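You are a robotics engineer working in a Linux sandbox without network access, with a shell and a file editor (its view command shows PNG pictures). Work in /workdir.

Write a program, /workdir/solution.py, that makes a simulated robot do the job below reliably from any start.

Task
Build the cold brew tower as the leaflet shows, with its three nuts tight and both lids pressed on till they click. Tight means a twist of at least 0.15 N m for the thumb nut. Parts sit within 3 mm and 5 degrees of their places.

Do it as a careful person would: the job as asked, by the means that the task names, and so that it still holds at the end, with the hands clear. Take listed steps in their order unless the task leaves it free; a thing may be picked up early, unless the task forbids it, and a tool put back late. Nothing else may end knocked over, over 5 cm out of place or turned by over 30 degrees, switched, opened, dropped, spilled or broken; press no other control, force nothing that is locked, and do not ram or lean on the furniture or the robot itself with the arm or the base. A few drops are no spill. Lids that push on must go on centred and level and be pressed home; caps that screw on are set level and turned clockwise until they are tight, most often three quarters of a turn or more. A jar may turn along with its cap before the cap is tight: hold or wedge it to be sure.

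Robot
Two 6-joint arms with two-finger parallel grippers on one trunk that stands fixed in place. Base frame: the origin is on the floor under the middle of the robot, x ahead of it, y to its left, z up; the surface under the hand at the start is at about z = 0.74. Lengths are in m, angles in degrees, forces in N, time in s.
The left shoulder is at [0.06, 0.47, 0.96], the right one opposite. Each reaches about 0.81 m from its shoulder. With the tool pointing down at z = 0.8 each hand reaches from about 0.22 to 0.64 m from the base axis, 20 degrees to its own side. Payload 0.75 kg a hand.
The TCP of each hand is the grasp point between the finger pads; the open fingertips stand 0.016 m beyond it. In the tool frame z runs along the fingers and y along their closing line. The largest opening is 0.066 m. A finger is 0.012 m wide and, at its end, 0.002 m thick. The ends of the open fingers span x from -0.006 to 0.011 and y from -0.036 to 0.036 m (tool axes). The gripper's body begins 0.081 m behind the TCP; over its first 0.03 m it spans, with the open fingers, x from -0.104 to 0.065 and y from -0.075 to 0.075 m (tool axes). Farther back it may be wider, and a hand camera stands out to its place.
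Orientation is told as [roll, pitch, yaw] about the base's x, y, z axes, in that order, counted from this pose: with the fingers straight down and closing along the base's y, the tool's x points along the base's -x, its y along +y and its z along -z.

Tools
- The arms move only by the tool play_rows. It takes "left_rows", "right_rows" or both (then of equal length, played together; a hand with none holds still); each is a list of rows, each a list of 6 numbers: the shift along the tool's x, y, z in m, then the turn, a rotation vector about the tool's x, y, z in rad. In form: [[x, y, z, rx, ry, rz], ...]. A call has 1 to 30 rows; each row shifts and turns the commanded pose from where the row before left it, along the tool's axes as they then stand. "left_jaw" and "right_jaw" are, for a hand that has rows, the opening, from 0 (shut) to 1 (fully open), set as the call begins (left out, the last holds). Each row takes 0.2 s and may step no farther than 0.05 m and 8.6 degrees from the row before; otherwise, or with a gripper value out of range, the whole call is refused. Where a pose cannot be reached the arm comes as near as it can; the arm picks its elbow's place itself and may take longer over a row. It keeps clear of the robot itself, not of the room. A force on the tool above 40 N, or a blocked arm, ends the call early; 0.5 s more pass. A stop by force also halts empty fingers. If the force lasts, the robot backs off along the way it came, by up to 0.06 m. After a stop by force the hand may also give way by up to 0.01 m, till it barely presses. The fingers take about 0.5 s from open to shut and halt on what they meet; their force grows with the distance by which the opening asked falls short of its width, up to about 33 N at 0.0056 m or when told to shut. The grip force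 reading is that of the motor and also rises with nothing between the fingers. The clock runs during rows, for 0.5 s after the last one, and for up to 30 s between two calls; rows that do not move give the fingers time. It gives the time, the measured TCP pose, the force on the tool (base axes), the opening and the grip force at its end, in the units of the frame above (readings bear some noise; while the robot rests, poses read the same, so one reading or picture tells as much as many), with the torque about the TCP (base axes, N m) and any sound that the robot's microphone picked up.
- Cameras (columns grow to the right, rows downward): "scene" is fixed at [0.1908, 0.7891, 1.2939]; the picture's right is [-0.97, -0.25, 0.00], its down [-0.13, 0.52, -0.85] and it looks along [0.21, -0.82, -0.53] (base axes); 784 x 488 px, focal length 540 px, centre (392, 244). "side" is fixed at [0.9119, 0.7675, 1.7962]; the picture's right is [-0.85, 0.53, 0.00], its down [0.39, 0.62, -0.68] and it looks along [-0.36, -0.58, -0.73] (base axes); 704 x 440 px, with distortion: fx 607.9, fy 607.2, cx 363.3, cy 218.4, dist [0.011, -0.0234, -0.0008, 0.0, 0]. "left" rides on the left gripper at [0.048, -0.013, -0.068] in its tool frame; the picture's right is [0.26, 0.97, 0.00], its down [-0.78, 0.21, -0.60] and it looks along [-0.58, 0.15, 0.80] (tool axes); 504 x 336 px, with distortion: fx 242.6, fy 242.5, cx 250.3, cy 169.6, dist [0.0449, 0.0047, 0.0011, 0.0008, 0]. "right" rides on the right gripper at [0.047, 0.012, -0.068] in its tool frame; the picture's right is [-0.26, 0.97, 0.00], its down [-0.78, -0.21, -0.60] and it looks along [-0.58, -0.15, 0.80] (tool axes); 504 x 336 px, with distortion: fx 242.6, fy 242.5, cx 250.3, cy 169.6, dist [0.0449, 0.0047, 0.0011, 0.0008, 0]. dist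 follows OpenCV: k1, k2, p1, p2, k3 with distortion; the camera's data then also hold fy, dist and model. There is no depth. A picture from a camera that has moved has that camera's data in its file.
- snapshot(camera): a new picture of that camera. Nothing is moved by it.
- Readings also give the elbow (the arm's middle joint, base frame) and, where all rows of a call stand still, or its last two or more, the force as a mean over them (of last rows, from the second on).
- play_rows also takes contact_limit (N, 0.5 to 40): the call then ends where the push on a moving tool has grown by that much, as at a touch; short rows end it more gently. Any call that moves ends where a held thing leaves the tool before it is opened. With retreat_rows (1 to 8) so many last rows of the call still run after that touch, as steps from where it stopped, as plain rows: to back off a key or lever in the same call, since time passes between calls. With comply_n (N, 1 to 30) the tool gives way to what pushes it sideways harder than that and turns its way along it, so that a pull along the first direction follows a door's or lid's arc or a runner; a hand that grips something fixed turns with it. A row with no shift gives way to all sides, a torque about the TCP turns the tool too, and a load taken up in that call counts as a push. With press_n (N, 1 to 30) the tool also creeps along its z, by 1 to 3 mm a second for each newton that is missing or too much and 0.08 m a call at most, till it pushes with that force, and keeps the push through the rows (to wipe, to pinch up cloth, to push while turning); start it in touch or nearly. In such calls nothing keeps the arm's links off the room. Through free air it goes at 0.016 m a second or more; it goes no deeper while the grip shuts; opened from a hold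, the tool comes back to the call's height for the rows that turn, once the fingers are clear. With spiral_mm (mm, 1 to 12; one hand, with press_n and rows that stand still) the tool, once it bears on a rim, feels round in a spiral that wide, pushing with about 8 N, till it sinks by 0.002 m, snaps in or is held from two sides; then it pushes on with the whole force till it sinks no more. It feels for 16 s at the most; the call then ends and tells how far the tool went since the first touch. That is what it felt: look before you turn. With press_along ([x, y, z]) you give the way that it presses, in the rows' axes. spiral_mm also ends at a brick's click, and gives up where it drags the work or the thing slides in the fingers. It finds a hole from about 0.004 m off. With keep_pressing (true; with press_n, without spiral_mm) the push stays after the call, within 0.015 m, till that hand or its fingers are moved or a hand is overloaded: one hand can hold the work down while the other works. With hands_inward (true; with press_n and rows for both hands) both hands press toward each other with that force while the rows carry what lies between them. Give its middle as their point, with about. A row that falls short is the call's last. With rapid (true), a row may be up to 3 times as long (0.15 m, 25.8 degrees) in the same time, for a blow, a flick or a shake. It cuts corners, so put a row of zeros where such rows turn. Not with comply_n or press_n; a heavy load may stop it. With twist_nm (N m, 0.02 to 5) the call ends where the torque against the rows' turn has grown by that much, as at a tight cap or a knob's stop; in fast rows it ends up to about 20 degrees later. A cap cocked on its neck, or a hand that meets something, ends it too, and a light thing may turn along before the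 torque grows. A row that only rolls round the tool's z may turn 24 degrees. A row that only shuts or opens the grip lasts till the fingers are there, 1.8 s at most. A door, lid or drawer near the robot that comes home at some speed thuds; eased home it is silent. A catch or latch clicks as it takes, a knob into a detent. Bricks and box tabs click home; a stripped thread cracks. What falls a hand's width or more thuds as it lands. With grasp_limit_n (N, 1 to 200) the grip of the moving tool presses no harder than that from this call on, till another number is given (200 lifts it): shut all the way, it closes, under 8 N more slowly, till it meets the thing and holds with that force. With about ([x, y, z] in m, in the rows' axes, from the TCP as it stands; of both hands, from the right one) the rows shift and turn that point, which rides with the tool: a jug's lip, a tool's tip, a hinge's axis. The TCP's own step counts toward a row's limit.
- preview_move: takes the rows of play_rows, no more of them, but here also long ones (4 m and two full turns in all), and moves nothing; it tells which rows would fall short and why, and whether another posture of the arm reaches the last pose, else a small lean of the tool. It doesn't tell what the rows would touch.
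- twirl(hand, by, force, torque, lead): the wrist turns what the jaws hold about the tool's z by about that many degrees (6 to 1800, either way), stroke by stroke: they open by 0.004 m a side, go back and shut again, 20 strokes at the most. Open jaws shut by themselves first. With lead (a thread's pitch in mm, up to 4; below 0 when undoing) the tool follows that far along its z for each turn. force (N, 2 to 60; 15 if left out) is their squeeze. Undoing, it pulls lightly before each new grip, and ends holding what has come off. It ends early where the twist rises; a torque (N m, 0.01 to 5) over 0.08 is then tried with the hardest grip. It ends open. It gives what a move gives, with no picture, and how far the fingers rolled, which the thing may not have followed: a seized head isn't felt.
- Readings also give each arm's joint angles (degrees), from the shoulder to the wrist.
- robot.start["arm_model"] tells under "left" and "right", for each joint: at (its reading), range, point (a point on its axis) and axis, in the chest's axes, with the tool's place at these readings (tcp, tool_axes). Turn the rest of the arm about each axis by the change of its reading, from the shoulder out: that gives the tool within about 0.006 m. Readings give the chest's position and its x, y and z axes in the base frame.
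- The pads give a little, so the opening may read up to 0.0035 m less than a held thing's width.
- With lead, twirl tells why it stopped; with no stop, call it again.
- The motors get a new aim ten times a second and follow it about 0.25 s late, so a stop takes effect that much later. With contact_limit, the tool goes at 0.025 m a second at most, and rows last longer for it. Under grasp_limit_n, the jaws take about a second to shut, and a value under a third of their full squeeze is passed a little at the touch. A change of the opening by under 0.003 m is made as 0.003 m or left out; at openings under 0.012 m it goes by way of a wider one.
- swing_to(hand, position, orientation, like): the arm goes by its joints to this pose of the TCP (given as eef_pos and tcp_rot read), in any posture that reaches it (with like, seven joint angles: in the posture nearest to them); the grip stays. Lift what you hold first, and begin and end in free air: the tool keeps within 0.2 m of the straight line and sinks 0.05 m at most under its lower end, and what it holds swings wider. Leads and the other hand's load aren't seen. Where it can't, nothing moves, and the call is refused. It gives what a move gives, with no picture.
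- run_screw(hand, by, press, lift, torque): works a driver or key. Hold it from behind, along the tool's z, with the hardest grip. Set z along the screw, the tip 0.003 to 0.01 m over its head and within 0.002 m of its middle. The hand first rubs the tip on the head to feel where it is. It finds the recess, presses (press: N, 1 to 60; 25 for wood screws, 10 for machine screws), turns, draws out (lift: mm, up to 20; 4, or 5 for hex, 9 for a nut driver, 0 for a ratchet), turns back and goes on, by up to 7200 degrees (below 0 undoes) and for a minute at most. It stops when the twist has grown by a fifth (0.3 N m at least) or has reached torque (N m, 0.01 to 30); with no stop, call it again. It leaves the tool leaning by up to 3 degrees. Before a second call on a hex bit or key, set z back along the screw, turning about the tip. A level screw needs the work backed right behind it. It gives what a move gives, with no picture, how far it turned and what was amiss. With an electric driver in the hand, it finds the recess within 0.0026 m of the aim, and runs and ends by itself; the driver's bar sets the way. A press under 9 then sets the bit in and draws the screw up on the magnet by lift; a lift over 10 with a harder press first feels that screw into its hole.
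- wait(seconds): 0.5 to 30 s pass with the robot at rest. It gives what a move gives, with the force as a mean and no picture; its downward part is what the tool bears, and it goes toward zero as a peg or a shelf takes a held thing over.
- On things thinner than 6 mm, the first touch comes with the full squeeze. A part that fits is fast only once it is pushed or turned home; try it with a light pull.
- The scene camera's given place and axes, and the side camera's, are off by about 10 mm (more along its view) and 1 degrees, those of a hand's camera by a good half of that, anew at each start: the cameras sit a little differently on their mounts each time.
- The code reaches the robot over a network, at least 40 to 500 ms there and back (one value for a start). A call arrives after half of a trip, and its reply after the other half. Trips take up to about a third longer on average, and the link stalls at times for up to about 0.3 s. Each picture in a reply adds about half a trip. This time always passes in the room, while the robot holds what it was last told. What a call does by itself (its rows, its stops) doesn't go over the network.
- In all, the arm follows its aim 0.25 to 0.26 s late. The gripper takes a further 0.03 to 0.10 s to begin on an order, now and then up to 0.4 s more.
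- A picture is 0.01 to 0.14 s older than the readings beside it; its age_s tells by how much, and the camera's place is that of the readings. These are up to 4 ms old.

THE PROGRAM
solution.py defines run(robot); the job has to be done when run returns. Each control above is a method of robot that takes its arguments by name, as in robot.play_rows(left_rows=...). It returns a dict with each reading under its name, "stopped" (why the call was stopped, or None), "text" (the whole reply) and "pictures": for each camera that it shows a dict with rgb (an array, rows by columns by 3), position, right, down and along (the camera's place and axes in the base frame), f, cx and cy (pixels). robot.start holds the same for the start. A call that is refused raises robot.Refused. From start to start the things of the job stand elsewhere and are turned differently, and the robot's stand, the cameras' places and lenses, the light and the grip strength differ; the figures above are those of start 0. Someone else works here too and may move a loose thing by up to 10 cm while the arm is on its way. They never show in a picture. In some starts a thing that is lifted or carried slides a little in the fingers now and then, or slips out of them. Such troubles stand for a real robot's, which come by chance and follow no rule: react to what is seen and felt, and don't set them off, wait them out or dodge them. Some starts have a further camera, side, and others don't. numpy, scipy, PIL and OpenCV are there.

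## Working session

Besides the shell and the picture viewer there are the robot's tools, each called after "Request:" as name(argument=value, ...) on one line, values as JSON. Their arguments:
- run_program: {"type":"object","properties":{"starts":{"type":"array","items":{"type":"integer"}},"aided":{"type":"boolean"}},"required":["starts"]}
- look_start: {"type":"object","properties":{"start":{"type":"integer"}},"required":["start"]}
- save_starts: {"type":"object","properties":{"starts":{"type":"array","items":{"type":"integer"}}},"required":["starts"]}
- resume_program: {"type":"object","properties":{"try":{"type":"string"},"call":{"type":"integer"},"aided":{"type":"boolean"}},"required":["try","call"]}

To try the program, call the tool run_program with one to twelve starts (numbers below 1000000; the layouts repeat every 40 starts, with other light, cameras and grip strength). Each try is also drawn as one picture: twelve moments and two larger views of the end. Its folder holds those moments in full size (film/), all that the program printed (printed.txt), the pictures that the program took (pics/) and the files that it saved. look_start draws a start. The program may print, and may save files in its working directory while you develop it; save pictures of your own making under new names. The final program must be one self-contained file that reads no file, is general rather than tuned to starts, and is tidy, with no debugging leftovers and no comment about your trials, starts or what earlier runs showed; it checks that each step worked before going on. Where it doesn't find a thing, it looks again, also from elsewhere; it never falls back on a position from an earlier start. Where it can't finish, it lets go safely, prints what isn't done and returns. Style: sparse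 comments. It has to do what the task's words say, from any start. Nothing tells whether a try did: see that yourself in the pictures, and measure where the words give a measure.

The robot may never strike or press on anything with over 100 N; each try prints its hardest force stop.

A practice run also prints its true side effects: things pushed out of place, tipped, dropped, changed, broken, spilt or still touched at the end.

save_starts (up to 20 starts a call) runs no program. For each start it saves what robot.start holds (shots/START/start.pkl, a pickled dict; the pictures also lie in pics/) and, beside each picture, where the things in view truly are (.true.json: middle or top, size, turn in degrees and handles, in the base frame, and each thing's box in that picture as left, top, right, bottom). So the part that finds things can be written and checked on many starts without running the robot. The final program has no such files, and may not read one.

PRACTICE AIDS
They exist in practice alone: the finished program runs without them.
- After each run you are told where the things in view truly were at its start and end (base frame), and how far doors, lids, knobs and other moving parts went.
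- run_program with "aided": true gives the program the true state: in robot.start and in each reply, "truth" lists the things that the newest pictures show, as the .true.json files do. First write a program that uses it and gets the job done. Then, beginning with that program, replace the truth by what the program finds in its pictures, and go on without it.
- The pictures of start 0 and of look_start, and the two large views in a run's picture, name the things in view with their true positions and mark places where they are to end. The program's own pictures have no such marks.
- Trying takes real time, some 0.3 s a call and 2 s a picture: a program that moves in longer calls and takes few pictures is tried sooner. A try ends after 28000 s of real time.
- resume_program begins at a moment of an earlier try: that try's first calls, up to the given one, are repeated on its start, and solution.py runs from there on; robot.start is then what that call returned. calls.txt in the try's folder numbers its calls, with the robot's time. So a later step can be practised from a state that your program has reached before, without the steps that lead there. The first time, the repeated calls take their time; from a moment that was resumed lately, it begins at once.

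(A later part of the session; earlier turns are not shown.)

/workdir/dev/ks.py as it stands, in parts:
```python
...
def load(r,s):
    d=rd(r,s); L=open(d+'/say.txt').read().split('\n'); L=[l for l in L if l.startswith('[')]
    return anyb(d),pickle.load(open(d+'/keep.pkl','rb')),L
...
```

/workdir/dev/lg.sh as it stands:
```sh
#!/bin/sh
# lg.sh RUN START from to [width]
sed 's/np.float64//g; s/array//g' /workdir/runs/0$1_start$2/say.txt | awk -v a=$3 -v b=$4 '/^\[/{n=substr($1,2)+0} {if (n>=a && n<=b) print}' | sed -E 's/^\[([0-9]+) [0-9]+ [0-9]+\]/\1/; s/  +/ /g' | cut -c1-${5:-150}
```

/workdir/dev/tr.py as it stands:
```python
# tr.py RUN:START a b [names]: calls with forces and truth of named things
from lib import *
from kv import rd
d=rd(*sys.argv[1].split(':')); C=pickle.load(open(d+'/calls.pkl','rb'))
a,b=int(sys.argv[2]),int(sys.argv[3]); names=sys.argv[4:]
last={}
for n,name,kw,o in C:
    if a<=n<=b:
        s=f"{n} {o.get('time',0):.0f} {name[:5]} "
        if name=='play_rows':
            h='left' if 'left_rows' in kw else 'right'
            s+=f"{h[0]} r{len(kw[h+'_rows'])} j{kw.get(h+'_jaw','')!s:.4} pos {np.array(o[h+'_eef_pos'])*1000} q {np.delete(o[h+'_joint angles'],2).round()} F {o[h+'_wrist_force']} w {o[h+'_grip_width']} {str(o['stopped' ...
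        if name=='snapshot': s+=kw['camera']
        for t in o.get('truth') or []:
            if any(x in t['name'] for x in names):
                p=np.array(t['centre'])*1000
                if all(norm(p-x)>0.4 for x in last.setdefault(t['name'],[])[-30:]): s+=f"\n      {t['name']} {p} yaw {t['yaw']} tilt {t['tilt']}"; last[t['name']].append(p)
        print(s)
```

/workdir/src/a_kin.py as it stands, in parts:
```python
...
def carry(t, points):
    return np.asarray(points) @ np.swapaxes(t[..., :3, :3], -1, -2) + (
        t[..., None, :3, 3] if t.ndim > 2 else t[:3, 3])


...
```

View /workdir/pics/m.png

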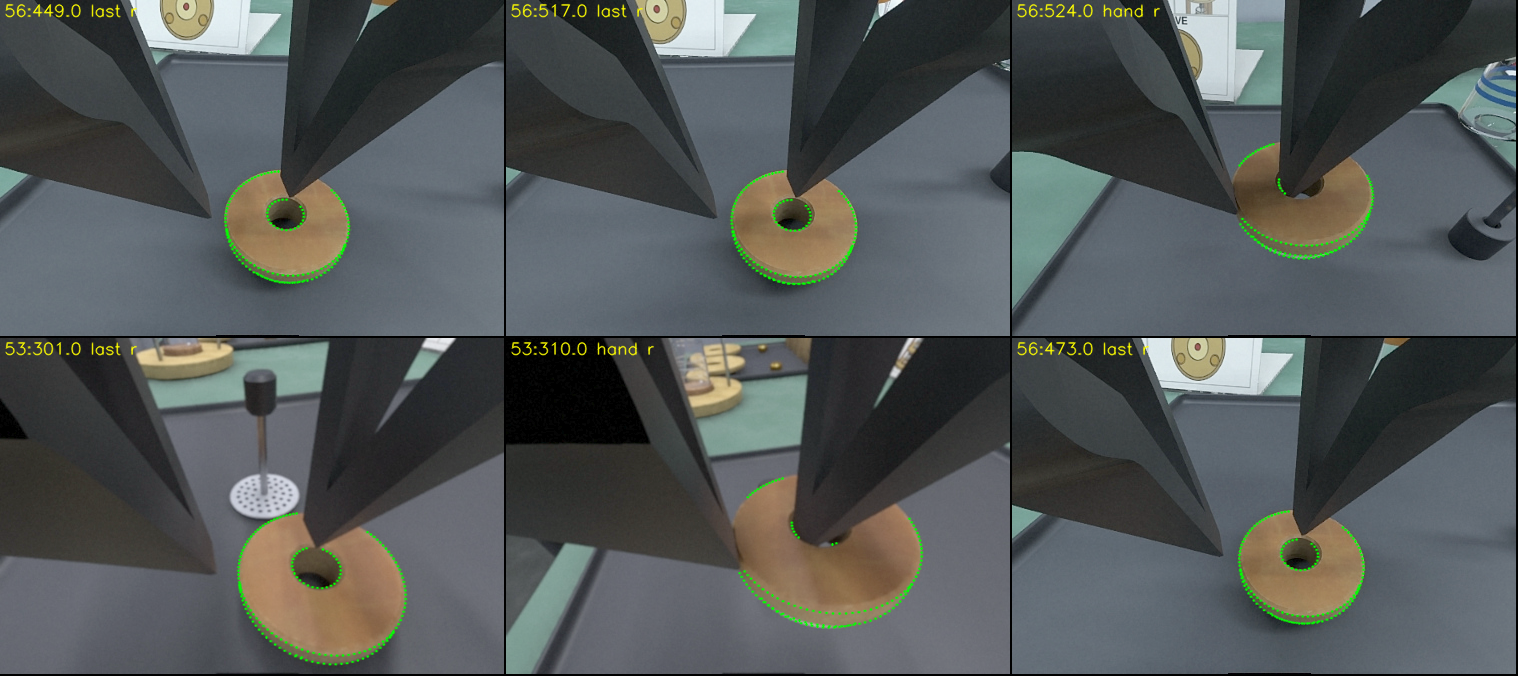

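```bash
cd /workdir/dev; python3 - <<'E'
from ks import *
import re
for r,ss in ((24,range(53,63)),(21,range(0,10))):
  for s in ss:
    try: b,K,L=load(r,s)
    except Exception as e: continue
    F={a.hand:a.fingers for a in b.arms}
    for e in K:
        if e[1]=='hand' and e[3][0][0]=='brown lid':
            name,seat,h,_=e[3][0]
            c=carry(seat,[0,0,.016])*1000
            g=[l for l in L[:e[0]] if '] grip ' in l][-1]
            print(r,s,h[0],'fing',(F[h]*1000).round(1),'hole in tool',c.round(1),'rel',(c-F[h]*1000).round(1),'tilt',np.degrees(np.arctan2(seat[0,2],-seat[2,2])).round(1),g.split('] ',1)[1]); break
    for i,l in enumerate(L):
        if '] press ' in l:
            h=l.split('] press ')[1].split()[0]
            print('      press',l.split('] press ')[1],(F[h]*1000).round(1),[x.split('] force ')[1].split(']')[0] for x in L[i+1:i+4] if '] force ' in x])
E
```

```text
24 53 r fing [ 1.5  0.3 -0. ] hole in tool [  4.1 -14.9  11.9] rel [  2.6 -15.2  11.9] tilt -12.7 grip 18.4 [-1.42 -0.24 -0.68]
      press right 0.88 13 [ 1.5  0.3 -0. ] ['3 [0.11 0.18 3.56', '6 [-0.69 -1.01 -0.48', '9 [-0.55 -1.23 -0.75']
24 54 r fing [ 0.   1.1 -1.3] hole in tool [  2.8 -14.1  11. ] rel [  2.8 -15.2  12.3] tilt -13.7 grip 19.1 [-0.92 -0.47  0.46]
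      press right 0.89 13 [ 0.   1.1 -1.3] ['3 [0.81 0.44 2.75', '6 [0.68 0.41 2.55', '9 [0.96 0.21 2.43']
24 55 r fing [ 1.7  1.3 -0.5] hole in tool [  4.1 -14.5  13.7] rel [  2.4 -15.8  14.3] tilt -12.3 grip 19.2 [0.99 1.65 1.62]
      press right 0.65 11 [ 1.7  1.3 -0.5] ['3 [0.32 1.1  2.32', '6 [0.09 0.93 2.23', '9 [-0.14  0.73  2.02']
24 56 r fing [ 0.2  1.5 -2.9] hole in tool [  2.5 -14.1  11.1] rel [  2.4 -15.6  14. ] tilt -10.0 grip 17.8 [ 2.37 -0.54  3.99]
      press left 0.78 13 [-0.8 -0.5 -1.6] ['3 [0.96 0.12 0.42', '6 [0.98 0.03 0.11']
24 58 r fing [-0.2  1.3 -2.9] hole in tool [  2.  -13.9   8.6] rel [  2.3 -15.3  11.5] tilt -13.2 grip 18.8 [ 0.4  -0.48  0.61]
      press left 0.66 11 [-0.7  0.4 -4. ] ['3 [ 0.92 -1.58  4.91', '6 [ 0.92 -1.49  4.81']
24 59 r fing [ 0.5  1.6 -3.1] hole in tool [  2.9 -13.9   8. ] rel [  2.4 -15.5  11.2] tilt -12.0 grip 19.5 [-1.08 -2.08 -0.26]
      press right 0.77 13 [ 0.5  1.6 -3.1] ['3 [ 0.63 -0.07  1.03', '6 [ 0.4  -0.27  0.84', '9 [ 0.27 -0.51  0.65']
24 60 r fing [ 0.1 -0.5 -1.1] hole in tool [  2.7 -16.   10.4] rel [  2.7 -15.6  11.5] tilt -8.9 grip 19.0 [-1.17 -0.77 -0.47]
      press right 1.23 9 [ 0.1 -0.5 -1.1] ['3 [0.76 0.51 1.64', '6 [0.81 0.58 1.51']
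24 61 r fing [-0.5 -0.1 -1.1] hole in tool [  1.9 -15.7  11.3] rel [  2.4 -15.6  12.4] tilt -13.0 grip 19.4 [-0.11  0.33  0.05]
      press right 0.82 13 [-0.5 -0.1 -1.1] ['3 [0.91 1.17 3.53', '6 [0.82 0.85 3.04', '9 [1.02 0.62 2.65']
24 62 r fing [ 1.4  1.4 -2.1] hole in tool [  3.8 -14.1   9.1] rel [  2.3 -15.6  11.2] tilt -8.9 grip 19.2 [ 0.08 -0.71  0.18]
      press left 0.72 13 [-0.5  1.2 -1.5] ['3 [-0.09  0.85 -0.21', '6 [-0.34  1.25 -0.56', '9 [-0.32  1.18 -0.86']
21 4 r fing [-0.5  1.4 -0.7] hole in tool [  2.1 -13.8  10.8] rel [  2.6 -15.3  11.5] tilt -11.2 grip 18.8 [-0.63 -0.74 -0.85]
      press left 0.7 12 [-1.4 -0.4 -2. ] ['3 [-0.01  0.16  2.44', '6 [-0.12  0.29  1.73', '9 [-0.03  0.23  1.35']
21 8 r fing [ 1.3  0.1 -0.5] hole in tool [5.  0.2 9.1] rel [3.7 0.  9.7] tilt -48.7 grip 50.2 [1.76 0.82 0.33]
      press left 0.87 11 [1.  1.4 0.8] ['3 [ 0.08 -0.51  2.86', '6 [-0.37 -0.08  0.3 ', '9 [-0.04  0.01  0.1 ']
      press left 0.86 11 [1.  1.4 0.8] ['3 [-0.03 -0.49  2.29', '6 [-0.17  0.15  0.19', '9 [-0.06 -0.11 -0.02']
      press left 0.94 11 [1.  1.4 0.8] ['3 [-0.08  0.26  0.96', '6 [ 0.01  0.16 -0.36', '9 [ 0.19 -0.08 -0.57']
      press left 0.88 11 [1.  1.4 0.8] ['3 [0.65 0.   2.05', '6 [-0.11  0.51  0.01', '9 [ 0.06  0.22 -0.17']
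      press left 0.86 11 [1.  1.4 0.8] ['3 [ 0.07 -0.03  2.21', '6 [-0.48  0.67  0.43', '9 [-0.28  0.32  0.22']
      press left 0.95 11 [1.  1.4 0.8] ['3 [-0.55 -0.27  2.28', '6 [-1.27  0.68  0.39', '9 [-1.    0.26  0.18']
      press left 0.94 11 [1.  1.4 0.8] ['3 [-0.43  0.22  2.53', '6 [-1.27  1.9  -0.08', '9 [-1.36  1.9  -0.17']
```

```bash
cd /workdir; dev/lg.sh 24 55 1190 1580 160 | grep -vE "in hand|mate|nut seen" | awk 'NR<=200' | grep -vE "^[0-9]+ turn .* False" | cut -c1-150; python3 dev/tr.py 24:55 1190 1580 base | grep -B1 "tower base" | cut -c1-150 | grep -v "^--" | tail -50
```

```text
1190 lower -2 [-1.17 1.1 5.75] [-6.5 -6.8 2.2]
1198 tower 0.75 240 [ 1.66 1.71 -0.48] [-0.07 0.06 -1.27] 0.45 [('l', (1.1)), ('r', (1.1))]
1198 CHECK shelf 0.52 219 [-1.73 -1.26 1.8 ] [-0.24 -0.92]
1198 CHECKPOINT 13
1198 ===== nut
1205 inspect nut 0.91 [ 0.46 0.22 -0.48] [377.5 24.26 741.83]
1205 plan nut left 1.13 (0.0, 50, ([-39., 49., 88., -72., 49., 123.]))
1209 last look 0.86 77 0.94 [ 0.03 0. -0.05]
1214 grip 24.2 [ 1.59 -0.26 0.01]
1216 bring 1.02 [[-58.0, 32.0, 66.0, -0.0, 33.0, -1.0], [-58.0, 33.0, 68.0, -0.0, 30.0, -1.0]]
1226 tower 0.75 301 [-0.64 1.32 1.24] [-0.06 -0.05 -0.7 ] 0.5 [('l', (2.1)), ('r', (0.3)), ('r', (0.5))]
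1226 against 0.8 49 [-1.29 -0.2 -1.66] [-0.17 0.23 0.19]
1226 off [-3.08 0.54 9.56] 1.3 1.06
1233 probed [-0.39 -0.24 7.36] [-0.8 0.39 -3.99] [ 1.3 -3.6 3.3]
1237 tower 0.75 255 [-0.64 0.28 -1.2 ] [ 0.05 -0.12 2.08] 0.46 [('l', (1.6)), ('r', (0.4)), ('r', (0.7))]
1237 against 0.79 50 [-0.59 -1.15 -1.51] [-0.14 0.42 0.15]
1237 in? [ 2.51 -4.18 0.61]
1238 lower -2 [-1.21 0.22 1.69] [ 5.9 -10.2 -0.4]
1238 start thread 50
1248 tower 0.7 187 [ 3.08 1.32 -0.93] [-0.15 -0.05 -0.67] 0.61 [('r', (1.2)), ('l', (1.7))]
1248 CHECK nut 0.74 73 [-0.57 1.61 -0.64] [-0.63 0.05]
1249 screw right 0 205 hold 1.13
1255 tower 0.73 412 [-2.39 0.8 1.23] [0.03 0.12 3.59] 0.57 [('l', (0.1))]
1257 post left 16.7
1325 ODD play_rows {'stopped': 'stopped in row 18 (right hand): the torque grew by the amount asked; the commanded pose is now the measured one', 'sto
1325 turn 126 of 200 True h 224.9 tz -0.09 23.6 [2.4 4. 4.5] 
1331 ODD play_rows {'stopped': 'stopped in row 11 (right hand): the held thing left the tool; the commanded pose is now the measured one', 'stopped in
1337 ODD play_rows {'stopped': 'stopped in row 4 (right hand): the torque grew by the amount asked; the commanded pose is now the measured one', 'stop
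1337 turn 15 of 200 True h 224.5 tz -0.12 23.2 [-2.8 -2.6 -0.1] 
1343 ODD play_rows {'stopped': 'stopped in row 4 (right hand): the torque grew by the amount asked; the commanded pose is now the measured one', 'stop
1343 turn 16 of 200 True h 224.6 tz -0.13 23.2 [-3.8 -3.3 -0.7] 
1359 tower 0.79 1139 [ 1.54 2.11 -1.28] [ 0.16 -0.17 -1.66] 0.46 [('l', (1.9)), ('r', (1.5))]
1359 tower 0.8 1147 [-0.03 0.08 -0.02] [-0.01 0.05 0.4 ] 0.45 [('l', (0.1)), ('r', (0.1))]
1359 tower 0.8 1145 [-0.01 0.02 -0. ] [-0. 0. 0.06] 0.45 [('l', (0.0)), ('r', (0.0))]
1363 tower 0.67 277 [ 0.38 0.16 -0.01] [-0.17 -0.13 -1.01] 0.66 [('l', (1.0)), ('r', (0.8))]
1363 CHECK nut 0.72 79 [-0.47 0.84 -1.51] [0.07 0.26]
1363 CHECKPOINT 14
1363 ===== nut
1370 inspect nut 0.88 [0.4 1.02 0.05] [508.73 90.78 746.73]
1370 plan nut left 1.08 (0.0, 10, ([-40., 55., 59., -0., 56., 2.]))
1374 last look 0.94 89 0.75 [-0.1 0.08 0.1 ]
1380 grip 24.2 [-1.32 -3.64 5.29]
1382 bring 0.08 [[-60.0, 47.0, 23.0, -1.0, 100.0, 4.0], [-60.0, 43.0, 36.0, -1.0, 91.0, 4.0]]
1391 tower 0.75 534 [-0.1 0.09 -0.89] [0.13 0.08 0.8 ] 0.51 [('l', (2.3)), ('r', (1.1)), ('r', (0.3))]
1391 bring 0.03 [[-60.0, 48.0, 22.0, -1.0, 101.0, 6.0], [-60.0, 43.0, 36.0, -1.0, 91.0, 6.0]]
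1391 TROUBLE Trouble('no way to bring the nut in')
1401 set down nut [304.78 40.96 743.25]
1409 tower 0.79 1256 [-1.47 -0.57 -0.3 ] [ 0.07 -0.09 0.15] 0.49 [('l', (3.1)), ('r', (1.1))]
1409 tower 0.78 1248 [-0.03 0.1 -0. ] [ 0.03 0.02 -0.06] 0.45 [('l', (0.0)), ('r', (0.0))]
1409 tower 0.78 1253 [-0.01 -0. 0. ] [ 0. -0. 0.02] 0.45 [('l', (0.0)), ('r', (0.0))]
1416 inspect nut 0.94 [ 1. -0.22 -1.51] [305.77 40.75 741.75]
1416 plan nut right 1.15 (0.0, 10, ([ 67., 56., 57., -11., 66., 84.]))
1423 last look 0.98 85 0.62 [ 0.11 0.87 -0.21]
1429 grip 24.2 [-1.54 -1.49 -0.59]
1431 bring 1.06 [[55.0, 38.0, 40.0, 9.0, 103.0, -100.0], [55.0, 37.0, 48.0, 9.0, 97.0, -101.0]]
1437 tower 0.79 276 [1.74 0.8 1.6 ] [0.11 0.18 0.84] 0.27 [('r', (1.2)), ('l', (0.2))]
1446 tower 0.81 588 [-0.62 -0.01 0.13] [ 0.02 0.21 -1.02] 0.27 [('r', (1.5)), ('l', (0.7)), ('l', (1.3))]
1446 against 0.64 23 [-0.02 0.08 0.6 ] [-0.02 -0.02 0. ]
1446 off [-2.04 0.91 18.02] 1.9 1.07
1451 probed [-0.12 -0.39 8.08] [ 0.07 0.09 -0.15] [4.4 5.6 5.2]
1458 tower 0.8 515 [-0.77 0.07 0.61] [-0.04 0.11 -0.2 ] 0.36 [('r', (1.4)), ('l', (1.2)), ('l', (0.5))]
1458 against 0.54 22 [-0.92 0.75 0.07] [-0.06 0.33 0.01]
1458 in? [ 3.74 -0.38 0.42]
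1465 tower 0.82 575 [-0.98 0.74 0.09] [-0.01 0.02 -0.04] 0.39 [('r', (1.5)), ('l', (0.7)), ('l', (1.6))]
1465 against 0.55 21 [ 0.12 -0.03 0.26] [-0.11 0.05 0.02]
1465 off [-0.58 2.11 12.1 ] 0.5 1.04
1472 probed [ 0.11 -0.94 8.25] [ 0.09 -0.1 -0.47] [5.2 6.3 3.6]
1479 tower 0.81 516 [-0.1 -0.21 0.28] [-0.03 0.03 -0.06] 0.43 [('r', (1.7)), ('l', (1.3)), ('l', (0.2))]
1479 against 0.62 24 [-0.24 0.93 -0.06] [-0.14 0.27 0.02]
1479 in? [ 3.85 -0.53 0.89]
1486 tower 0.81 582 [ 0.04 0.99 -0.01] [ 0. -0.03 0.12] 0.41 [('r', (1.7)), ('l', (0.6)), ('l', (1.3))]
1486 against 0.54 19 [-0.39 0.31 0.29] [-0.04 0.1 0.01]
1486 off [-1.2 2.8 13.69] 0.8 1.02
1493 probed [-0.88 0.26 6.49] [-0.85 0.5 -0.36] [5.2 7.6 3. ]
1500 tower 0.79 510 [-0.46 0.26 0.28] [ 0. 0. -0.22] 0.41 [('r', (1.6)), ('l', (1.5)), ('l', (0.7))]
1500 against 0.71 25 [-0.38 0.91 -0.22] [-0.08 0.23 0.02]
1500 in? [ 3.13 -0.22 0.87]
1507 tower 0.8 564 [-0.06 1.1 -0.23] [ 0.04 -0.04 0.14] 0.35 [('r', (1.7)), ('l', (1.0)), ('l', (1.2))]
1507 against 0.52 21 [-0. 0.52 0.14] [-0.08 0.18 0.01]
1507 off [-0.48 2.75 13.53] 0.6 1.04
1514 probed [0.63 0.15 6.73] [ 0.57 0.37 -0.79] [6.6 8.9 2.4]
1521 tower 0.82 521 [-0.72 0.48 0.28] [-0.06 0.14 0.04] 0.49 [('r', (1.7)), ('l', (1.5)), ('l', (0.6))]
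1521 against 0.65 26 [-2.01 1.62 0.37] [-0.16 0.39 0.03]
1521 in? [4.68 0.44 0.49]
1528 tower 0.79 615 [-1.71 1.45 0.16] [ 0.09 -0.11 0.05] 0.34 [('r', (1.8)), ('l', (0.4)), ('l', (0.4))]
1528 against 0.74 20 [-2.78 0.68 0.74] [-0.02 0.15 0. ]
1528 off [-2.05 3.42 16.21] 0.4 1.04
1535 probed [0.37 0.53 7.4 ] [ 0.09 -0.61 -1.63] [5.7 7.2 3. ]
1540 tower 0.78 537 [-2.66 1.04 0.71] [ 0.04 -0.01 0.31] 0.31 [('r', (1.5)), ('l', (0.7)), ('l', (0.5))]
1540 against 0.71 17 [-2.21 0.93 0.11] [-0.03 0.19 0.01]
1540 in? [ 1.36 -1.83 0.47]
1541 lower -2 [ 0.96 -1.28 0.77] [-5.2 -8. -2.2]
1541 start thread 55
1551 tower 0.83 301 [-1.88 0.95 0.03] [-0.08 -0.05 -1.56] 0.34 [('l', (0.6)), ('r', (2.0))]
1551 CHECK nut 0.76 84 [-0.61 -0.47 -1.44] [-0.41 -0.76]
1552 screw right 0 205 hold -0.36
1552 TROUBLE Trouble('no way to hold the tower')
1558 tower 0.72 1069 [-0.39 -0.39 -0.99] [ 0.07 -0.12 1.78] 0.22 [('l', (2.2)), ('r', (2.0))]
1558 tower 0.73 1081 [0.02 0.11 0. ] [ 0.01 -0.02 -0.09] 0.21 [('l', (0.1)), ('r', (0.2))]
1558 tower 0.73 1087 [0.02 0. 0. ] [-0. -0. 0.03] 0.21 [('l', (0.0)), ('r', (0.0))]
1559 screw right 0 205 hold -0.31
1559 TROUBLE Trouble('no way to hold the tower')
1567 tower 0.7 1181 [ 1.9 1.32 -0.35] [-0.03 -0.26 1.66] 0.33 [('l', (1.9)), ('r', (0.4))]
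1567 tower 0.7 1168 [-0.05 0.01 -0. ] [-0. 0.02 -0.3 ] 0.31 [('l', (0.0)), ('r', (0.0))]
1567 tower 0.71 1182 [-0.02 -0.04 0.02] [ 0.01 -0. 0.29] 0.31 [('l', (0.1)), ('r', (0.1))]
1569 screw right 0 205 hold -0.21
1569 TROUBLE Trouble('no way to hold the tower')
1574 tower 0.74 1155 [-0.34 -1.41 -0.79] [-0.05 -0.28 -2.22] 0.56 [('l', (3.3)), ('r', (1.3))]
1574 tower 0.74 1148 [-0.09 -0.01 0.03] [-0.02 0.05 0.06] 0.53 [('l', (0.2)), ('r', (0.3))]
1574 tower 0.74 1144 [ 0. -0.05 0. ] [-0.02 0.01 0.09] 0.53 [('l', (0.0)), ('r', (0.1))]
1575 screw right 0 205 hold -0.29
1575 TROUBLE Trouble('no way to hold the tower')
1575 Traceback (most recent call last):
 File "solution.py", line 2168, in persist
 return action(*arguments)
 File "solution.py", line 2127, in screw
 raise Trouble("no way to hold the tower")
sol.Trouble: no way to hold the tower

During handling of the above exception, another exception occurred:

Traceback (most recent call last):
 File "solution.py", line 2249, in run
 try: fn(REC)
 ~~^^^^^
 File "solution.py", line 2200, in run
 builder.carry_out(steps[0])
 ~~~~~~~~~~~~~~~~~^^^^^^^^^^
 File "solution.py", line 2179, in carry_out
 self.persist(self.screw, step)
 ~~~~~~~~~~~~^^^^^^^^^^^^^^^^^^
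 File "solution.py", line 2170, in persist
 say('TROUBLE', repr(error) if isinstance(error, Trouble) else _tb.format_exc()) #D
 ~~~^^^^^^^^^^^^^^^^^^^^^^^^^^^^^^^^^^^^^^^^^^^^^^^^^^^^^^^^^^^^^^^^^^^^^^^^^^^^
 File "solution.py", line 2240, in say
 if REC and a and a[0] == 'TROUBLE' and sum(' TROUBLE ' in l for l in LINES) > MAX_TROUBLE or REC and _time.time() - T0 > MAX_REAL and a[0] != 'real' 
 ^^^^^^^^^^^^^^^^^^^^^^^^^^^^^^^^^^
KeyboardInterrupt: dev cap

1575 real 4952 cpu 311
1190 2616 play_ r r5 j pos [ 392.6 -104.5  981.2] q [49. 12. 92. -5. 51.  0.] F [-6.5, -6.8, 2.2] w 0.0508 
      tower base [364. -80. 858.] yaw 22.0 tilt 0
1238 2713 play_ l r3 j pos [407.7 -85.5 993.8] q [58. 32. 70. -4. 28. -2.] F [5.9, -10.2, -0.4] w 0.0242 
      tower base [364. -79. 858.] yaw 22.0 tilt 1
1239 2718 play_ l r17 j pos [418.9 -78.7 985.5] q [ 46.  50.  37.  42.  70. -72.] F [-0.8, 1.7, -0.4] w 0.0242 
      tower base [367. -77. 858.] yaw 25.0 tilt 0
1264 2772 play_ r r1 j0.0 pos [416.  -76.2 992.5] q [  49.   37.   47.   -2.   95. -104.] F [0.7, 2.2, 0.1] w 0.0236 
      tower base [367. -78. 858.] yaw 25.0 tilt 0
1270 2793 play_ r r1 j0.0 pos [416.5 -75.  992.3] q [  49.   38.   46.   -2.   95. -104.] F [2.9, 4.3, -0.6] w 0.0239 
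      tower base [368. -78. 858.] yaw 25.0 tilt 0
1276 2812 play_ r r1 j0.0 pos [416.7 -74.7 990.2] q [  49.   38.   47.   -2.   95. -104.] F [3.0, 4.3, -0.3] w 0.0239 
      tower base [369. -78. 858.] yaw 25.0 tilt 0
1277 2821 play_ r r28 j pos [426.9 -84.8 989.6] q [47. 37. 48. -2. 94. 96.] F [6.3, 6.0, -0.4] w 0.0236 
      tower base [369. -79. 858.] yaw 25.0 tilt 0
1306 2911 play_ r r1 j0.0 pos [417.9 -74.6 987.8] q [  49.   38.   46.   -2.   95. -104.] F [-0.7, 0.2, 0.3] w 0.0239 
      tower base [370. -79. 858.] yaw 26.0 tilt 0
1307 2917 play_ r r28 j pos [426.9 -84.2 987.5] q [47. 38. 48. -2. 94. 96.] F [7.0, 4.9, -0.2] w 0.0239 
      tower base [369. -80. 858.] yaw 26.0 tilt 0
1325 2974 play_ r r28 j pos [428.4 -78.4 985.3] q [48. 39. 45. -2. 95. 22.] F [2.4, 4.0, 4.5] w 0.0236 stopped in row 18 (right hand): the torque grew
      tower base [368. -80. 858.] yaw 25.0 tilt 0
1331 2989 play_ r r28 j pos [421.7 -65.8 989.8] q [ 49.  39.  45.  -2.  94. -32.] F [-3.7, -4.7, -3.8] w 0.0 stopped in row 11 (right hand): the held 
      tower base [368. -83. 859.] yaw 24.0 tilt 1
1332 2991 play_ r r1 j0.60 pos [420.3 -63.8 989.1] q [ 49.  39.  45.  -2.  94. -32.] F [0.5, 1.6, 0.3] w 0.04 
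      tower base [370. -82. 858.] yaw 25.0 tilt 1
1333 2994 play_ r r13 j pos [417.3 -77.2 982.1] q [  49.   37.   49.   -2.   93. -104.] F [1.9, 3.0, -1.5] w 0.04 
      tower base [369. -81. 858.] yaw 25.0 tilt 0
1336 2998 play_ r r1 j0.0 pos [418.3 -76.4 983.6] q [  48.   38.   48.   -2.   94. -104.] F [-3.4, -3.7, 0.2] w 0.0232 
      tower base [370. -80. 858.] yaw 25.0 tilt 0
```

```bash
cd /workdir; for s in 53 54 55 56 57 58 59 60 61 62; do echo "== $s"; grep -E "\] (stand|slide|relay|set down)" runs/024_start$s/say.txt | head -8| sed 's/np.float64//g' | cut -c1-130; done; dev/lg.sh 24 58 117 409 150 | grep -vE "in hand|mate"
```

```text
== 53
[98 202 269] stand [ 478.26 -120.92  740.93] 4.6 to [360.   -60.   741.46]
[98 202 271] slide [(1.18), (1.23)]
[133 273 331] stand [363.79 -61.   740.38] 0.9 to [360.   -60.   741.46]
[592 1157 1179] set down shelf [531.02 -64.72 741.46]
[659 1272 1300] set down shelf [ 513.79 -124.54  741.46]
== 54
[144 287 344] stand [ 389.81 -173.49  743.91] 52.2 to [ 335.  -125.   744.9]
[144 287 345] slide [(0.98), (1.1)]
[172 346 395] stand [ 334.41 -126.09  743.67] 3.7 to [ 335.  -125.   744.9]
== 55
[99 245 297] stand [501.46 -52.85 742.45] -43.8 to [360.   -80.   743.25]
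[99 245 297] slide [(1.2), (1.22)]
[129 318 353] stand [362.33 -80.52 742.32] -7.1 to [360.   -80.   743.25]
[627 1423 1409] set down shelf [514.85 -14.23 743.25]
[1119 2467 2455] set down shelf [511.89 -15.58 743.25]
[1401 3154 4282] set down nut [304.78  40.96 743.25]
== 56
[122 246 304] stand [431.84 -55.4  743.7 ] -18.7 to [335.   -20.   740.93]
[122 246 304] slide [(1.18), (1.17)]
[155 313 359] stand [338.74 -19.53 743.68] -0.0 to [335.   -20.   740.93]
[686 1300 1338] set down sleeve [252.94  51.38 740.93]
== 57
[97 194 266] stand [439.9  -29.71 738.66] -34.5 to [360.  -20.  739.3]
[97 194 267] slide [(1.18), (1.25)]
[126 251 314] stand [366.22 -20.81 740.8 ] -4.4 to [360.  -20.  739.3]
[216 448 479] stand [365.12 -19.29 740.24] -4.8 to [365.12 -19.29 740.24]
[294 602 590] stand [366.15 -20.57 740.73] -4.8 to [366.15 -20.57 740.73]
[376 767 715] stand [365.41 -20.1  739.9 ] -5.0 to [365.41 -20.1  739.9 ]
[454 920 829] stand [366.16 -20.41 740.65] -4.8 to [366.16 -20.41 740.65]
[536 1079 944] stand [365.6  -20.74 738.61] -4.9 to [365.6  -20.74 738.61]
== 58
[122 238 306] stand [557.06 -69.8  741.89] -19.0 to [360.  -20.  745.2]
[122 238 307] slide [(1.01), (1.22)]
[134 292 377] stand [557.31 -71.46 743.07] -18.8 to [360.  -20.  745.2]
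[134 292 377] slide [(1.0), (1.22)]
[164 350 422] stand [362.99 -22.08 738.59] -4.9 to [360.  -20.  745.2]
== 59
[101 214 278] stand [391.41  54.11 744.43] 7.2 to [335.  -20.  745.7]
[101 214 279] slide [(1.18), (1.17)]
[137 289 340] stand [335.76 -19.23 744.01] 0.4 to [335.  -20.  745.7]
[475 1009 1071] set down sleeve [285.97  73.93 745.7 ]
[524 1113 1168] set down sleeve [281.28  68.95 745.7 ]
[740 1565 1649] set down shelf [460.7   72.37 745.7 ]
== 60
[120 268 324] stand [571.3   -5.81 738.13] -20.1 to [360.   -20.   738.65]
[120 268 325] slide [(1.13), (1.16)]
[155 345 385] stand [361.93 -18.57 739.05] 1.2 to [360.   -20.   738.65]
[562 1211 1231] set down shelf [520.77  14.21 738.65]
[619 1327 1345] set down shelf [520.25   4.4  738.65]
[1027 2123 2121] set down sleeve [ 306.58 -105.03  738.65]
[1800 3903 7441] set down tank [485.57 -37.67 738.65]
== 61
[101 230 284] stand [452.99 -82.65 741.55] 10.7 to [335.   -60.   742.39]
[101 230 284] slide [(1.18), (1.14)]
[131 296 337] stand [338.03 -60.29 741.75] 1.5 to [335.   -60.   742.39]
== 62
[124 272 319] stand [476.51 -69.32 742.92] -46.2 to [335.  -20.  743.3]
[124 272 320] slide [(0.99), (1.14)]
[152 336 372] stand [340.77 -17.48 744.09] -1.3 to [335.  -20.  743.3]
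[464 1023 1065] set down sleeve [446.58 -14.98 743.3 ]
117 stock 2.0 doubt [] wanted ['sleeve', 'sleeve'] found [('sleeve', [611.0, 111.0, 750.0]), ('sleeve', [610.0, 160.0, 750.0])]
117 CHECKPOINT 0
117 ===== coaster
122 inspect base 1.12 [ 1.61 2.51 -3.31] [557.06 -69.8 741.89]
122 stand [557.06 -69.8 741.89] -19.0 to [360. -20. 745.2]
122 slide [(1.01), (1.22)]
123 TROUBLE Trouble('no free way for the left arm')
130 inspect base 1.14 [ 0.05 -1.2 0.39] [557.11 -71. 742.28]
134 inspect base 1.11 [ 0.2 -0.46 0.79] [557.31 -71.46 743.07]
134 stand [557.31 -71.46 743.07] -18.8 to [360. -20. 745.2]
134 slide [(1.0), (1.22)]
138 tower 0.86 310 [-0.96 -0.33 0.16] [-0.08 -0. 0.17] 0.08 [('l', (0.1))]
141 post left 5.7
146 tower 0.69 270 [ 0.07 -0.7 -1.5 ] [-0.06 -0.08 -0.41] 0.16 [('r', (0.4))]
150 post right 5.6
164 inspect base 0.99 [ 2.99 -2.08 -4.48] [362.99 -22.08 738.59]
164 stand [362.99 -22.08 738.59] -4.9 to [360. -20. 745.2]
172 inspect coaster 0.73 [ 0.58 -0.97 -0.99] [ 393.61 -283.4 746.84]
172 plan coaster right 0.57 (0.0, 55, ([ 53., 44., 103., -52., 72., 149.]))
177 last look 0.65 200 0.67 [ 0.25 -0.58 -0.13]
184 grip 56.6 [1.78 2.42 1.13]
186 bring 0.37 [[33.0, 28.0, 76.0, 55.0, 80.0, -99.0], [33.0, 51.0, 83.0, 64.0, 64.0, -127.0]]
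198 tower 0.91 1037 [-0.76 -1.23 2.88] [-0.07 0. 0.15] 0.07 [('r', (0.5)), ('l', (2.8)), ('l', (3.1))]
209 tower 0.82 1024 [0.05 0.48 1.11] [-0.09 0.06 -0.34] 0.18 [('r', (1.0)), ('l', (2.9)), ('l', (1.0))]
209 against 0.74 146 [ 1.82 -1.13 0.24] [ 0. -0.97 -0.02]
209 off [ 5.6 1.41 10.74] 1.4 0.45
214 probed [-0.07 0.02 4.12] [1.84 0.86 0.29] [-3.3 -3. 2.6]
222 tower 0.83 955 [ 1.88 -1.14 0.15] [-0.03 0.05 -0.03] 0.23 [('r', (1.2)), ('l', (1.0)), ('l', (3.0))]
222 against 0.7 137 [ 0.96 -0.95 -0.51] [ 0.31 -0.76 -0.48]
222 in? [ 4.52 -0.79 1.22]
231 tower 0.82 992 [ 1.28 -1.42 -0.44] [-0.04 -0.13 0.18] 0.24 [('r', (0.8)), ('l', (2.9)), ('l', (1.2))]
231 against 0.78 141 [ 2. -1.85 0.46] [-0.13 -1.33 0.16]
231 off [-0.81 0.82 10.54] 0.9 0.47
238 probed [-0.61 -0.03 3.34] [1.12 1.58 0.6 ] [-4.6 -3.4 3.4]
246 tower 0.84 966 [ 1.83 -1.52 0.37] [ 0.04 0.03 -0.05] 0.2 [('r', (1.0)), ('l', (1.1)), ('l', (3.0))]
246 against 0.78 148 [ 3.1 -1.43 -0.64] [-0.08 -0.31 0.11]
246 in? [ 6.07 -1.07 0.88]
255 tower 0.82 1001 [ 3.29 -1.61 -0.67] [-0.08 -0.07 0.03] 0.29 [('r', (1.0)), ('l', (2.9)), ('l', (1.2))]
255 against 0.81 152 [ 1.96 -1.45 0.51] [ 0.04 -1.67 -0.08]
255 off [ 0.95 0.9 11.3 ] 0.8 0.45
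262 probed [0.88 0.38 4.69] [1.01 0.96 0.61] [-3.7 -3.7 4.3]
270 tower 0.82 958 [ 2. -1.25 0.39] [ 0.07 0.03 -0.06] 0.22 [('r', (1.3)), ('l', (1.3)), ('l', (3.1))]
270 against 0.58 122 [ 1.14 -2.16 2.44] [ 0.12 -2. -0.2 ]
270 in? [ 7.37 -0.4 1.68]
279 tower 0.82 974 [ 0.66 -1.82 2.41] [ 0.08 0.09 -0.08] 0.15 [('r', (1.4)), ('l', (3.0)), ('l', (1.3))]
279 against 0.59 113 [ 2.48 -3.1 1.86] [ 0.17 -2.11 -0.29]
279 off [-1.65 3.22 10.4 ] 1.7 0.74
286 probed [-0.59 -1.22 2.2 ] [ 1.93 0.72 -0.16] [-3.7 -3.7 3.5]
294 tower 0.82 961 [ 2.42 -3.02 1.89] [ 0.07 0.13 -0.01] 0.22 [('r', (1.2)), ('l', (1.4)), ('l', (2.9))]
294 against 0.72 135 [ 2.01 -2.56 1.23] [ 0.17 -2.68 -0.28]
294 in? [ 4.71 -0.87 0.51]
304 tower 0.84 1016 [ 2.52 -3.6 1.62] [ 0.06 -0.05 0.48] 0.15 [('r', (0.6)), ('l', (2.9)), ('l', (2.4))]
304 against 0.61 111 [ 1.45 -1.7 1.94] [ 0.24 -2.01 -0.38]
304 off [-1.89 1.44 10.82] 1.8 0.69
311 probed [-1.89 -1.66 2.26] [1.22 0.94 0.43] [-4.7 -3.9 3.4]
319 tower 0.85 987 [ 1.52 -1.49 0.87] [ 0.08 0.04 -0.09] 0.2 [('r', (1.5)), ('l', (2.8)), ('l', (3.6))]
319 against 0.59 108 [ 2.19 -2.71 0.73] [ 0.15 -2.51 -0.27]
319 in? [ 5.28 -0.21 0.97]
328 tower 0.84 1027 [ 1.7 -2.51 1.47] [ 0.02 0.06 -0.08] 0.26 [('r', (1.2)), ('l', (2.8)), ('l', (2.3))]
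328 against 0.49 92 [ 1.7 -1.44 1.67] [ 0.03 -1.18 -0.07]
328 off [ 1.61 0.38 10.84] 2.1 0.6
336 probed [1.39 0.52 5.04] [2.04 1.38 1.27] [-4.1 -2. 4.4]
344 tower 0.84 1000 [ 1.71 -1.42 1.27] [-0.01 0.01 0.04] 0.27 [('r', (1.4)), ('l', (2.3)), ('l', (3.0))]
344 against 0.65 123 [ 1.99 -3.53 -1.25] [-0.02 -0.83 0.02]
344 in? [ 5.51 -0.75 1.53]
353 tower 0.82 1038 [ 2.35 -4.16 -0.54] [-0.16 -0.04 0.16] 0.23 [('r', (0.7)), ('l', (2.9)), ('l', (2.6))]
353 against 0.71 128 [ 0.75 0.45 -1.18] [-0.06 -0.79 0.1 ]
353 off [ 4.2 -2.86 10.23] 1.3 0.18
359 probed [-0.34 0.48 3.92] [1.37 1. 0.55] [-3.6 -5. 5.2]
367 tower 0.84 978 [ 0.13 0.54 -1.64] [-0.05 0.04 0.07] 0.28 [('r', (1.3)), ('l', (2.0)), ('l', (2.6))]
367 against 0.81 142 [ 1.82 0.65 -1.24] [-0.04 -0.54 0.06]
367 in? [ 6.05 -1.13 0.7 ]
376 tower 0.82 1001 [ 2.68 0.86 -0.79] [ 0.08 -0.13 -0.05] 0.13 [('r', (0.6)), ('l', (3.1)), ('l', (2.3))]
376 against 0.73 127 [ 1.4 0.97 -0.85] [-0.07 -0.13 0.11]
376 off [-0.18 0.77 9.6 ] 0.9 0.22
381 probed [-0.52 -1.1 3.1 ] [0.99 0.17 1.21] [-5.1 -2.5 4.5]
389 tower 0.84 1007 [ 1.61 1.06 -1.21] [-0.01 -0.12 0.01] 0.05 [('r', (0.5)), ('l', (1.9)), ('l', (3.2))]
389 against 0.69 114 [-0.33 1.9 -3.62] [ 0.4 -0.84 -0.63]
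389 in? [ 2.16 -1.25 0.33]
397 tower 0.9 228 [-0.98 2.07 -2.61] [-0.03 0.14 -0.81] 0.16 [('r', (0.2))]
409 tower 0.86 781 [ 1.05 -0.31 0.03] [0.03 0.04 0.32] 0.19 [('l', (2.0)), ('r', (0.3))]
409 CHECK coaster 0.55 160 [ 0.25 0.21 -1.43] [-0.84 1.37]
409 CHECKPOINT 1
409 ===== beaker
```

```bash
cd /workdir; for s in 53 54 55 56 57 58 59 60 61 62; do echo "== $s: $(awk '/=====/{if(n)printf "%s:%d ", n, c; n=$NF; c=0} /\] probed/{c++} END{printf "%s:%d", n, c}' runs/024_start$s/say.txt)"; done; for s in 0 1 2 3 4 5 6 8 9; do echo "== $s: $(awk '/=====/{if(n)printf "%s:%d ", n, c; n=$NF; c=0} /\] probed/{c++} END{printf "%s:%d", n, c}' runs/021_start$s/say.txt)"; done; ls /workdir/dev/*.pkl | wc -l; ls /workdir/shots | wc -l
```

```text
== 53: coaster:1 beaker:1 lid:1 sleeve:1 sleeve:1 sleeve:1 shelf:6 cup:2 filter:1 sleeve:2 sleeve:1 sleeve:2 shelf:0
== 54: coaster:1 beaker:1 lid:2 sleeve:8 sleeve:1 sleeve:2 shelf:0
== 55: coaster:2 beaker:1 lid:1 sleeve:1 sleeve:2 sleeve:4 shelf:9 cup:2 filter:1 sleeve:3 sleeve:1 sleeve:3 shelf:5 nut:1 nut:5
== 56: coaster:5 beaker:2 lid:1 sleeve:1 sleeve:2 sleeve:1 shelf:4
== 57: coaster:1
== 58: coaster:8 beaker:1 lid:1 sleeve:1
== 59: coaster:2 beaker:2 lid:1 sleeve:1 sleeve:5 sleeve:1 shelf:1
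== 60: coaster:1 beaker:1 lid:1 sleeve:1 sleeve:1 sleeve:2 shelf:10 cup:1 filter:1 sleeve:1 sleeve:1 sleeve:2 shelf:3 nut:1 nut:2 nut:1 tank:2 lid:1 needle:1
== 61: coaster:1 beaker:1 lid:1 sleeve:1 sleeve:1 sleeve:1 shelf:3 cup:1 filter:1 sleeve:1 sleeve:1 sleeve:3 shelf:5 nut:1 nut:5
== 62: coaster:2 beaker:1 lid:2 sleeve:1
== 0: coaster:1
== 1: 
== 2: coaster:2
== 3: 
== 4: coaster:1 beaker:1 lid:1 sleeve:1 sleeve:1 sleeve:1 shelf:4 cup:5 filter:3 sleeve:1 sleeve:1 sleeve:1 shelf:1 nut:12 nut:8
== 5: 
== 6: coaster:1
== 8: coaster:1 beaker:1 lid:1
== 9: coaster:1
15
40awk: fatal: cannot open file `runs/021_start1/say.txt' for reading: No such file or directory
awk: fatal: cannot open file `runs/021_start3/say.txt' for reading: No such file or directory
awk: fatal: cannot open file `runs/021_start5/say.txt' for reading: No such file or directory
```

```bash
cd /workdir; python3 dev/tr.py 24:55 1444 1482 base nut | cut -c1-170; cd dev; python3 ks.py 24:55:1446:gauge 24:55:1458:gauge 24:55:1465:gauge 24:55:1479:gauge zoom=90 size=330 cols=6
```

```text
1444 3296 play_ l r11 j pos [ 226.1  -10.9 1019. ] q [ 89.  14. 101. -72.  55. 100.] F [-0.8, 4.2, 0.7] w 0.066 
      tower base [370. -80. 858.] yaw 25.0 tilt 0
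      thumb nut [531. 315. 754.] yaw 91.0 tilt 0
1445 0 snaps left
1446 0 snaps right
1447 3300 play_ r r2 j pos [343.6 -24.8 996.6] q [  54.   39.   44.    9.   98. -105.] F [0.3, 0.9, 2.4] w 0.0242 
1448 3301 play_ r r2 j pos [343.9 -23.1 998.9] q [  54.   39.   44.    9.   98. -105.] F [-2.0, -3.9, -3.2] w 0.0242 
1449 3303 play_ r r2 j pos [343.4 -23.4 999. ] q [  54.   39.   44.    9.   99. -105.] F [1.0, 0.6, 0.3] w 0.0242 
1450 3304 play_ r r2 j pos [342.8 -23.6 997.6] q [  54.   39.   44.    9.   99. -105.] F [2.8, 3.4, 1.9] w 0.0242 
1451 3306 play_ r r4 j pos [342.9 -23.3 992.9] q [  54.   38.   45.    9.   97. -105.] F [4.4, 5.6, 5.2] w 0.0242 
1452 0 snaps left
1453 3311 play_ l r11 j pos [ 224.9  169.6 1200.4] q [ 88. -26. 109. -57.  69.  69.] F [0.0, -2.7, 1.3] w 0.066 
1454 3313 play_ l r6 j pos [ 261.2  192.1 1227.4] q [ 73. -24.  96. -36.  71.  44.] F [-2.1, 2.7, -3.8] w 0.066 
1455 3318 play_ l r19 j pos [398.9  69.4 974.9] q [  34.   24.   87.   55.   63. -102.] F [-5.4, 3.5, 0.5] w 0.066 
1456 3320 play_ l r6 j pos [358.2  42.7 998.2] q [  37.   25.   84.   61.   71. -103.] F [-5.2, 4.7, 0.2] w 0.066 
1457 0 snaps left
1458 0 snaps right
1459 3324 play_ r r4 j pos [ 342.5  -22.7 1001.7] q [  54.   39.   42.    9.  100. -104.] F [-4.4, -8.0, -3.7] w 0.0242 
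1460 0 snaps left
1461 3329 play_ l r11 j pos [554.6 203.  972.9] q [ 19.  20.  91.  48.  38. -86.] F [6.8, -1.7, -1.2] w 0.066 
1462 3334 play_ l r20 j pos [ 224.6  172.4 1200.8] q [ 89. -26. 108. -57.  70.  68.] F [0.9, -4.1, 3.8] w 0.066 
1463 3338 play_ l r11 j pos [ 224.8  -10.6 1019. ] q [ 89.  13. 101. -72.  54. 100.] F [-1.2, 5.5, 0.1] w 0.066 
1464 0 snaps left
1465 0 snaps right
1466 3341 play_ r r2 j pos [344.1 -24.  993.6] q [  54.   39.   44.    9.   98. -105.] F [6.8, 8.3, 1.4] w 0.0242 
1467 3342 play_ r r2 j pos [340.8 -22.2 996.9] q [  55.   39.   44.    8.   98. -104.] F [-0.8, -1.2, -3.4] w 0.0242 
1468 3344 play_ r r2 j pos [340.8 -22.1 995.9] q [  55.   39.   44.    8.   98. -105.] F [6.4, 9.4, 1.5] w 0.0242 
1469 3345 play_ r r2 j pos [341.9 -22.4 998.8] q [  54.   39.   44.    9.   98. -104.] F [-3.5, -4.2, -2.7] w 0.0242 
1470 3347 play_ r r2 j pos [342.1 -24.2 994. ] q [  54.   39.   45.    9.   98. -105.] F [-2.4, -4.1, -0.7] w 0.0242 
1471 3348 play_ r r2 j pos [342.1 -23.4 998. ] q [  54.   39.   44.    8.   99. -104.] F [-2.0, -2.9, -3.6] w 0.0242 
1472 3350 play_ r r4 j pos [341.9 -22.9 992.8] q [  54.   38.   46.    8.   96. -105.] F [5.2, 6.3, 3.6] w 0.0242 
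1473 0 snaps left
1474 3355 play_ l r11 j pos [ 223.5  168.5 1204.9] q [ 89. -25. 107. -57.  70.  68.] F [0.1, -2.9, 1.4] w 0.066 
1475 3357 play_ l r6 j pos [ 260.   194.4 1227.5] q [ 73. -25.  96. -36.  71.  44.] F [-1.7, 3.0, -4.2] w 0.066 
1476 3362 play_ l r19 j pos [399.6  70.2 974.8] q [  34.   24.   87.   55.   64. -102.] F [-5.2, 3.5, 0.0] w 0.066 
1477 3364 play_ l r6 j pos [360.2  42.4 998.9] q [  36.   25.   84.   61.   71. -103.] F [-4.9, 3.4, 0.7] w 0.066 
1478 0 snaps left
1479 0 snaps right
1480 3368 play_ r r4 j pos [ 342.   -22.4 1003.4] q [  55.   39.   42.    9.   99. -104.] F [-6.1, -7.1, -2.8] w 0.0242 
1481 0 snaps left
1482 3373 play_ l r11 j pos [553.6 204.2 972.8] q [ 19.  20.  92.  49.  38. -88.] F [6.9, -1.6, -1.1] w 0.066 
```

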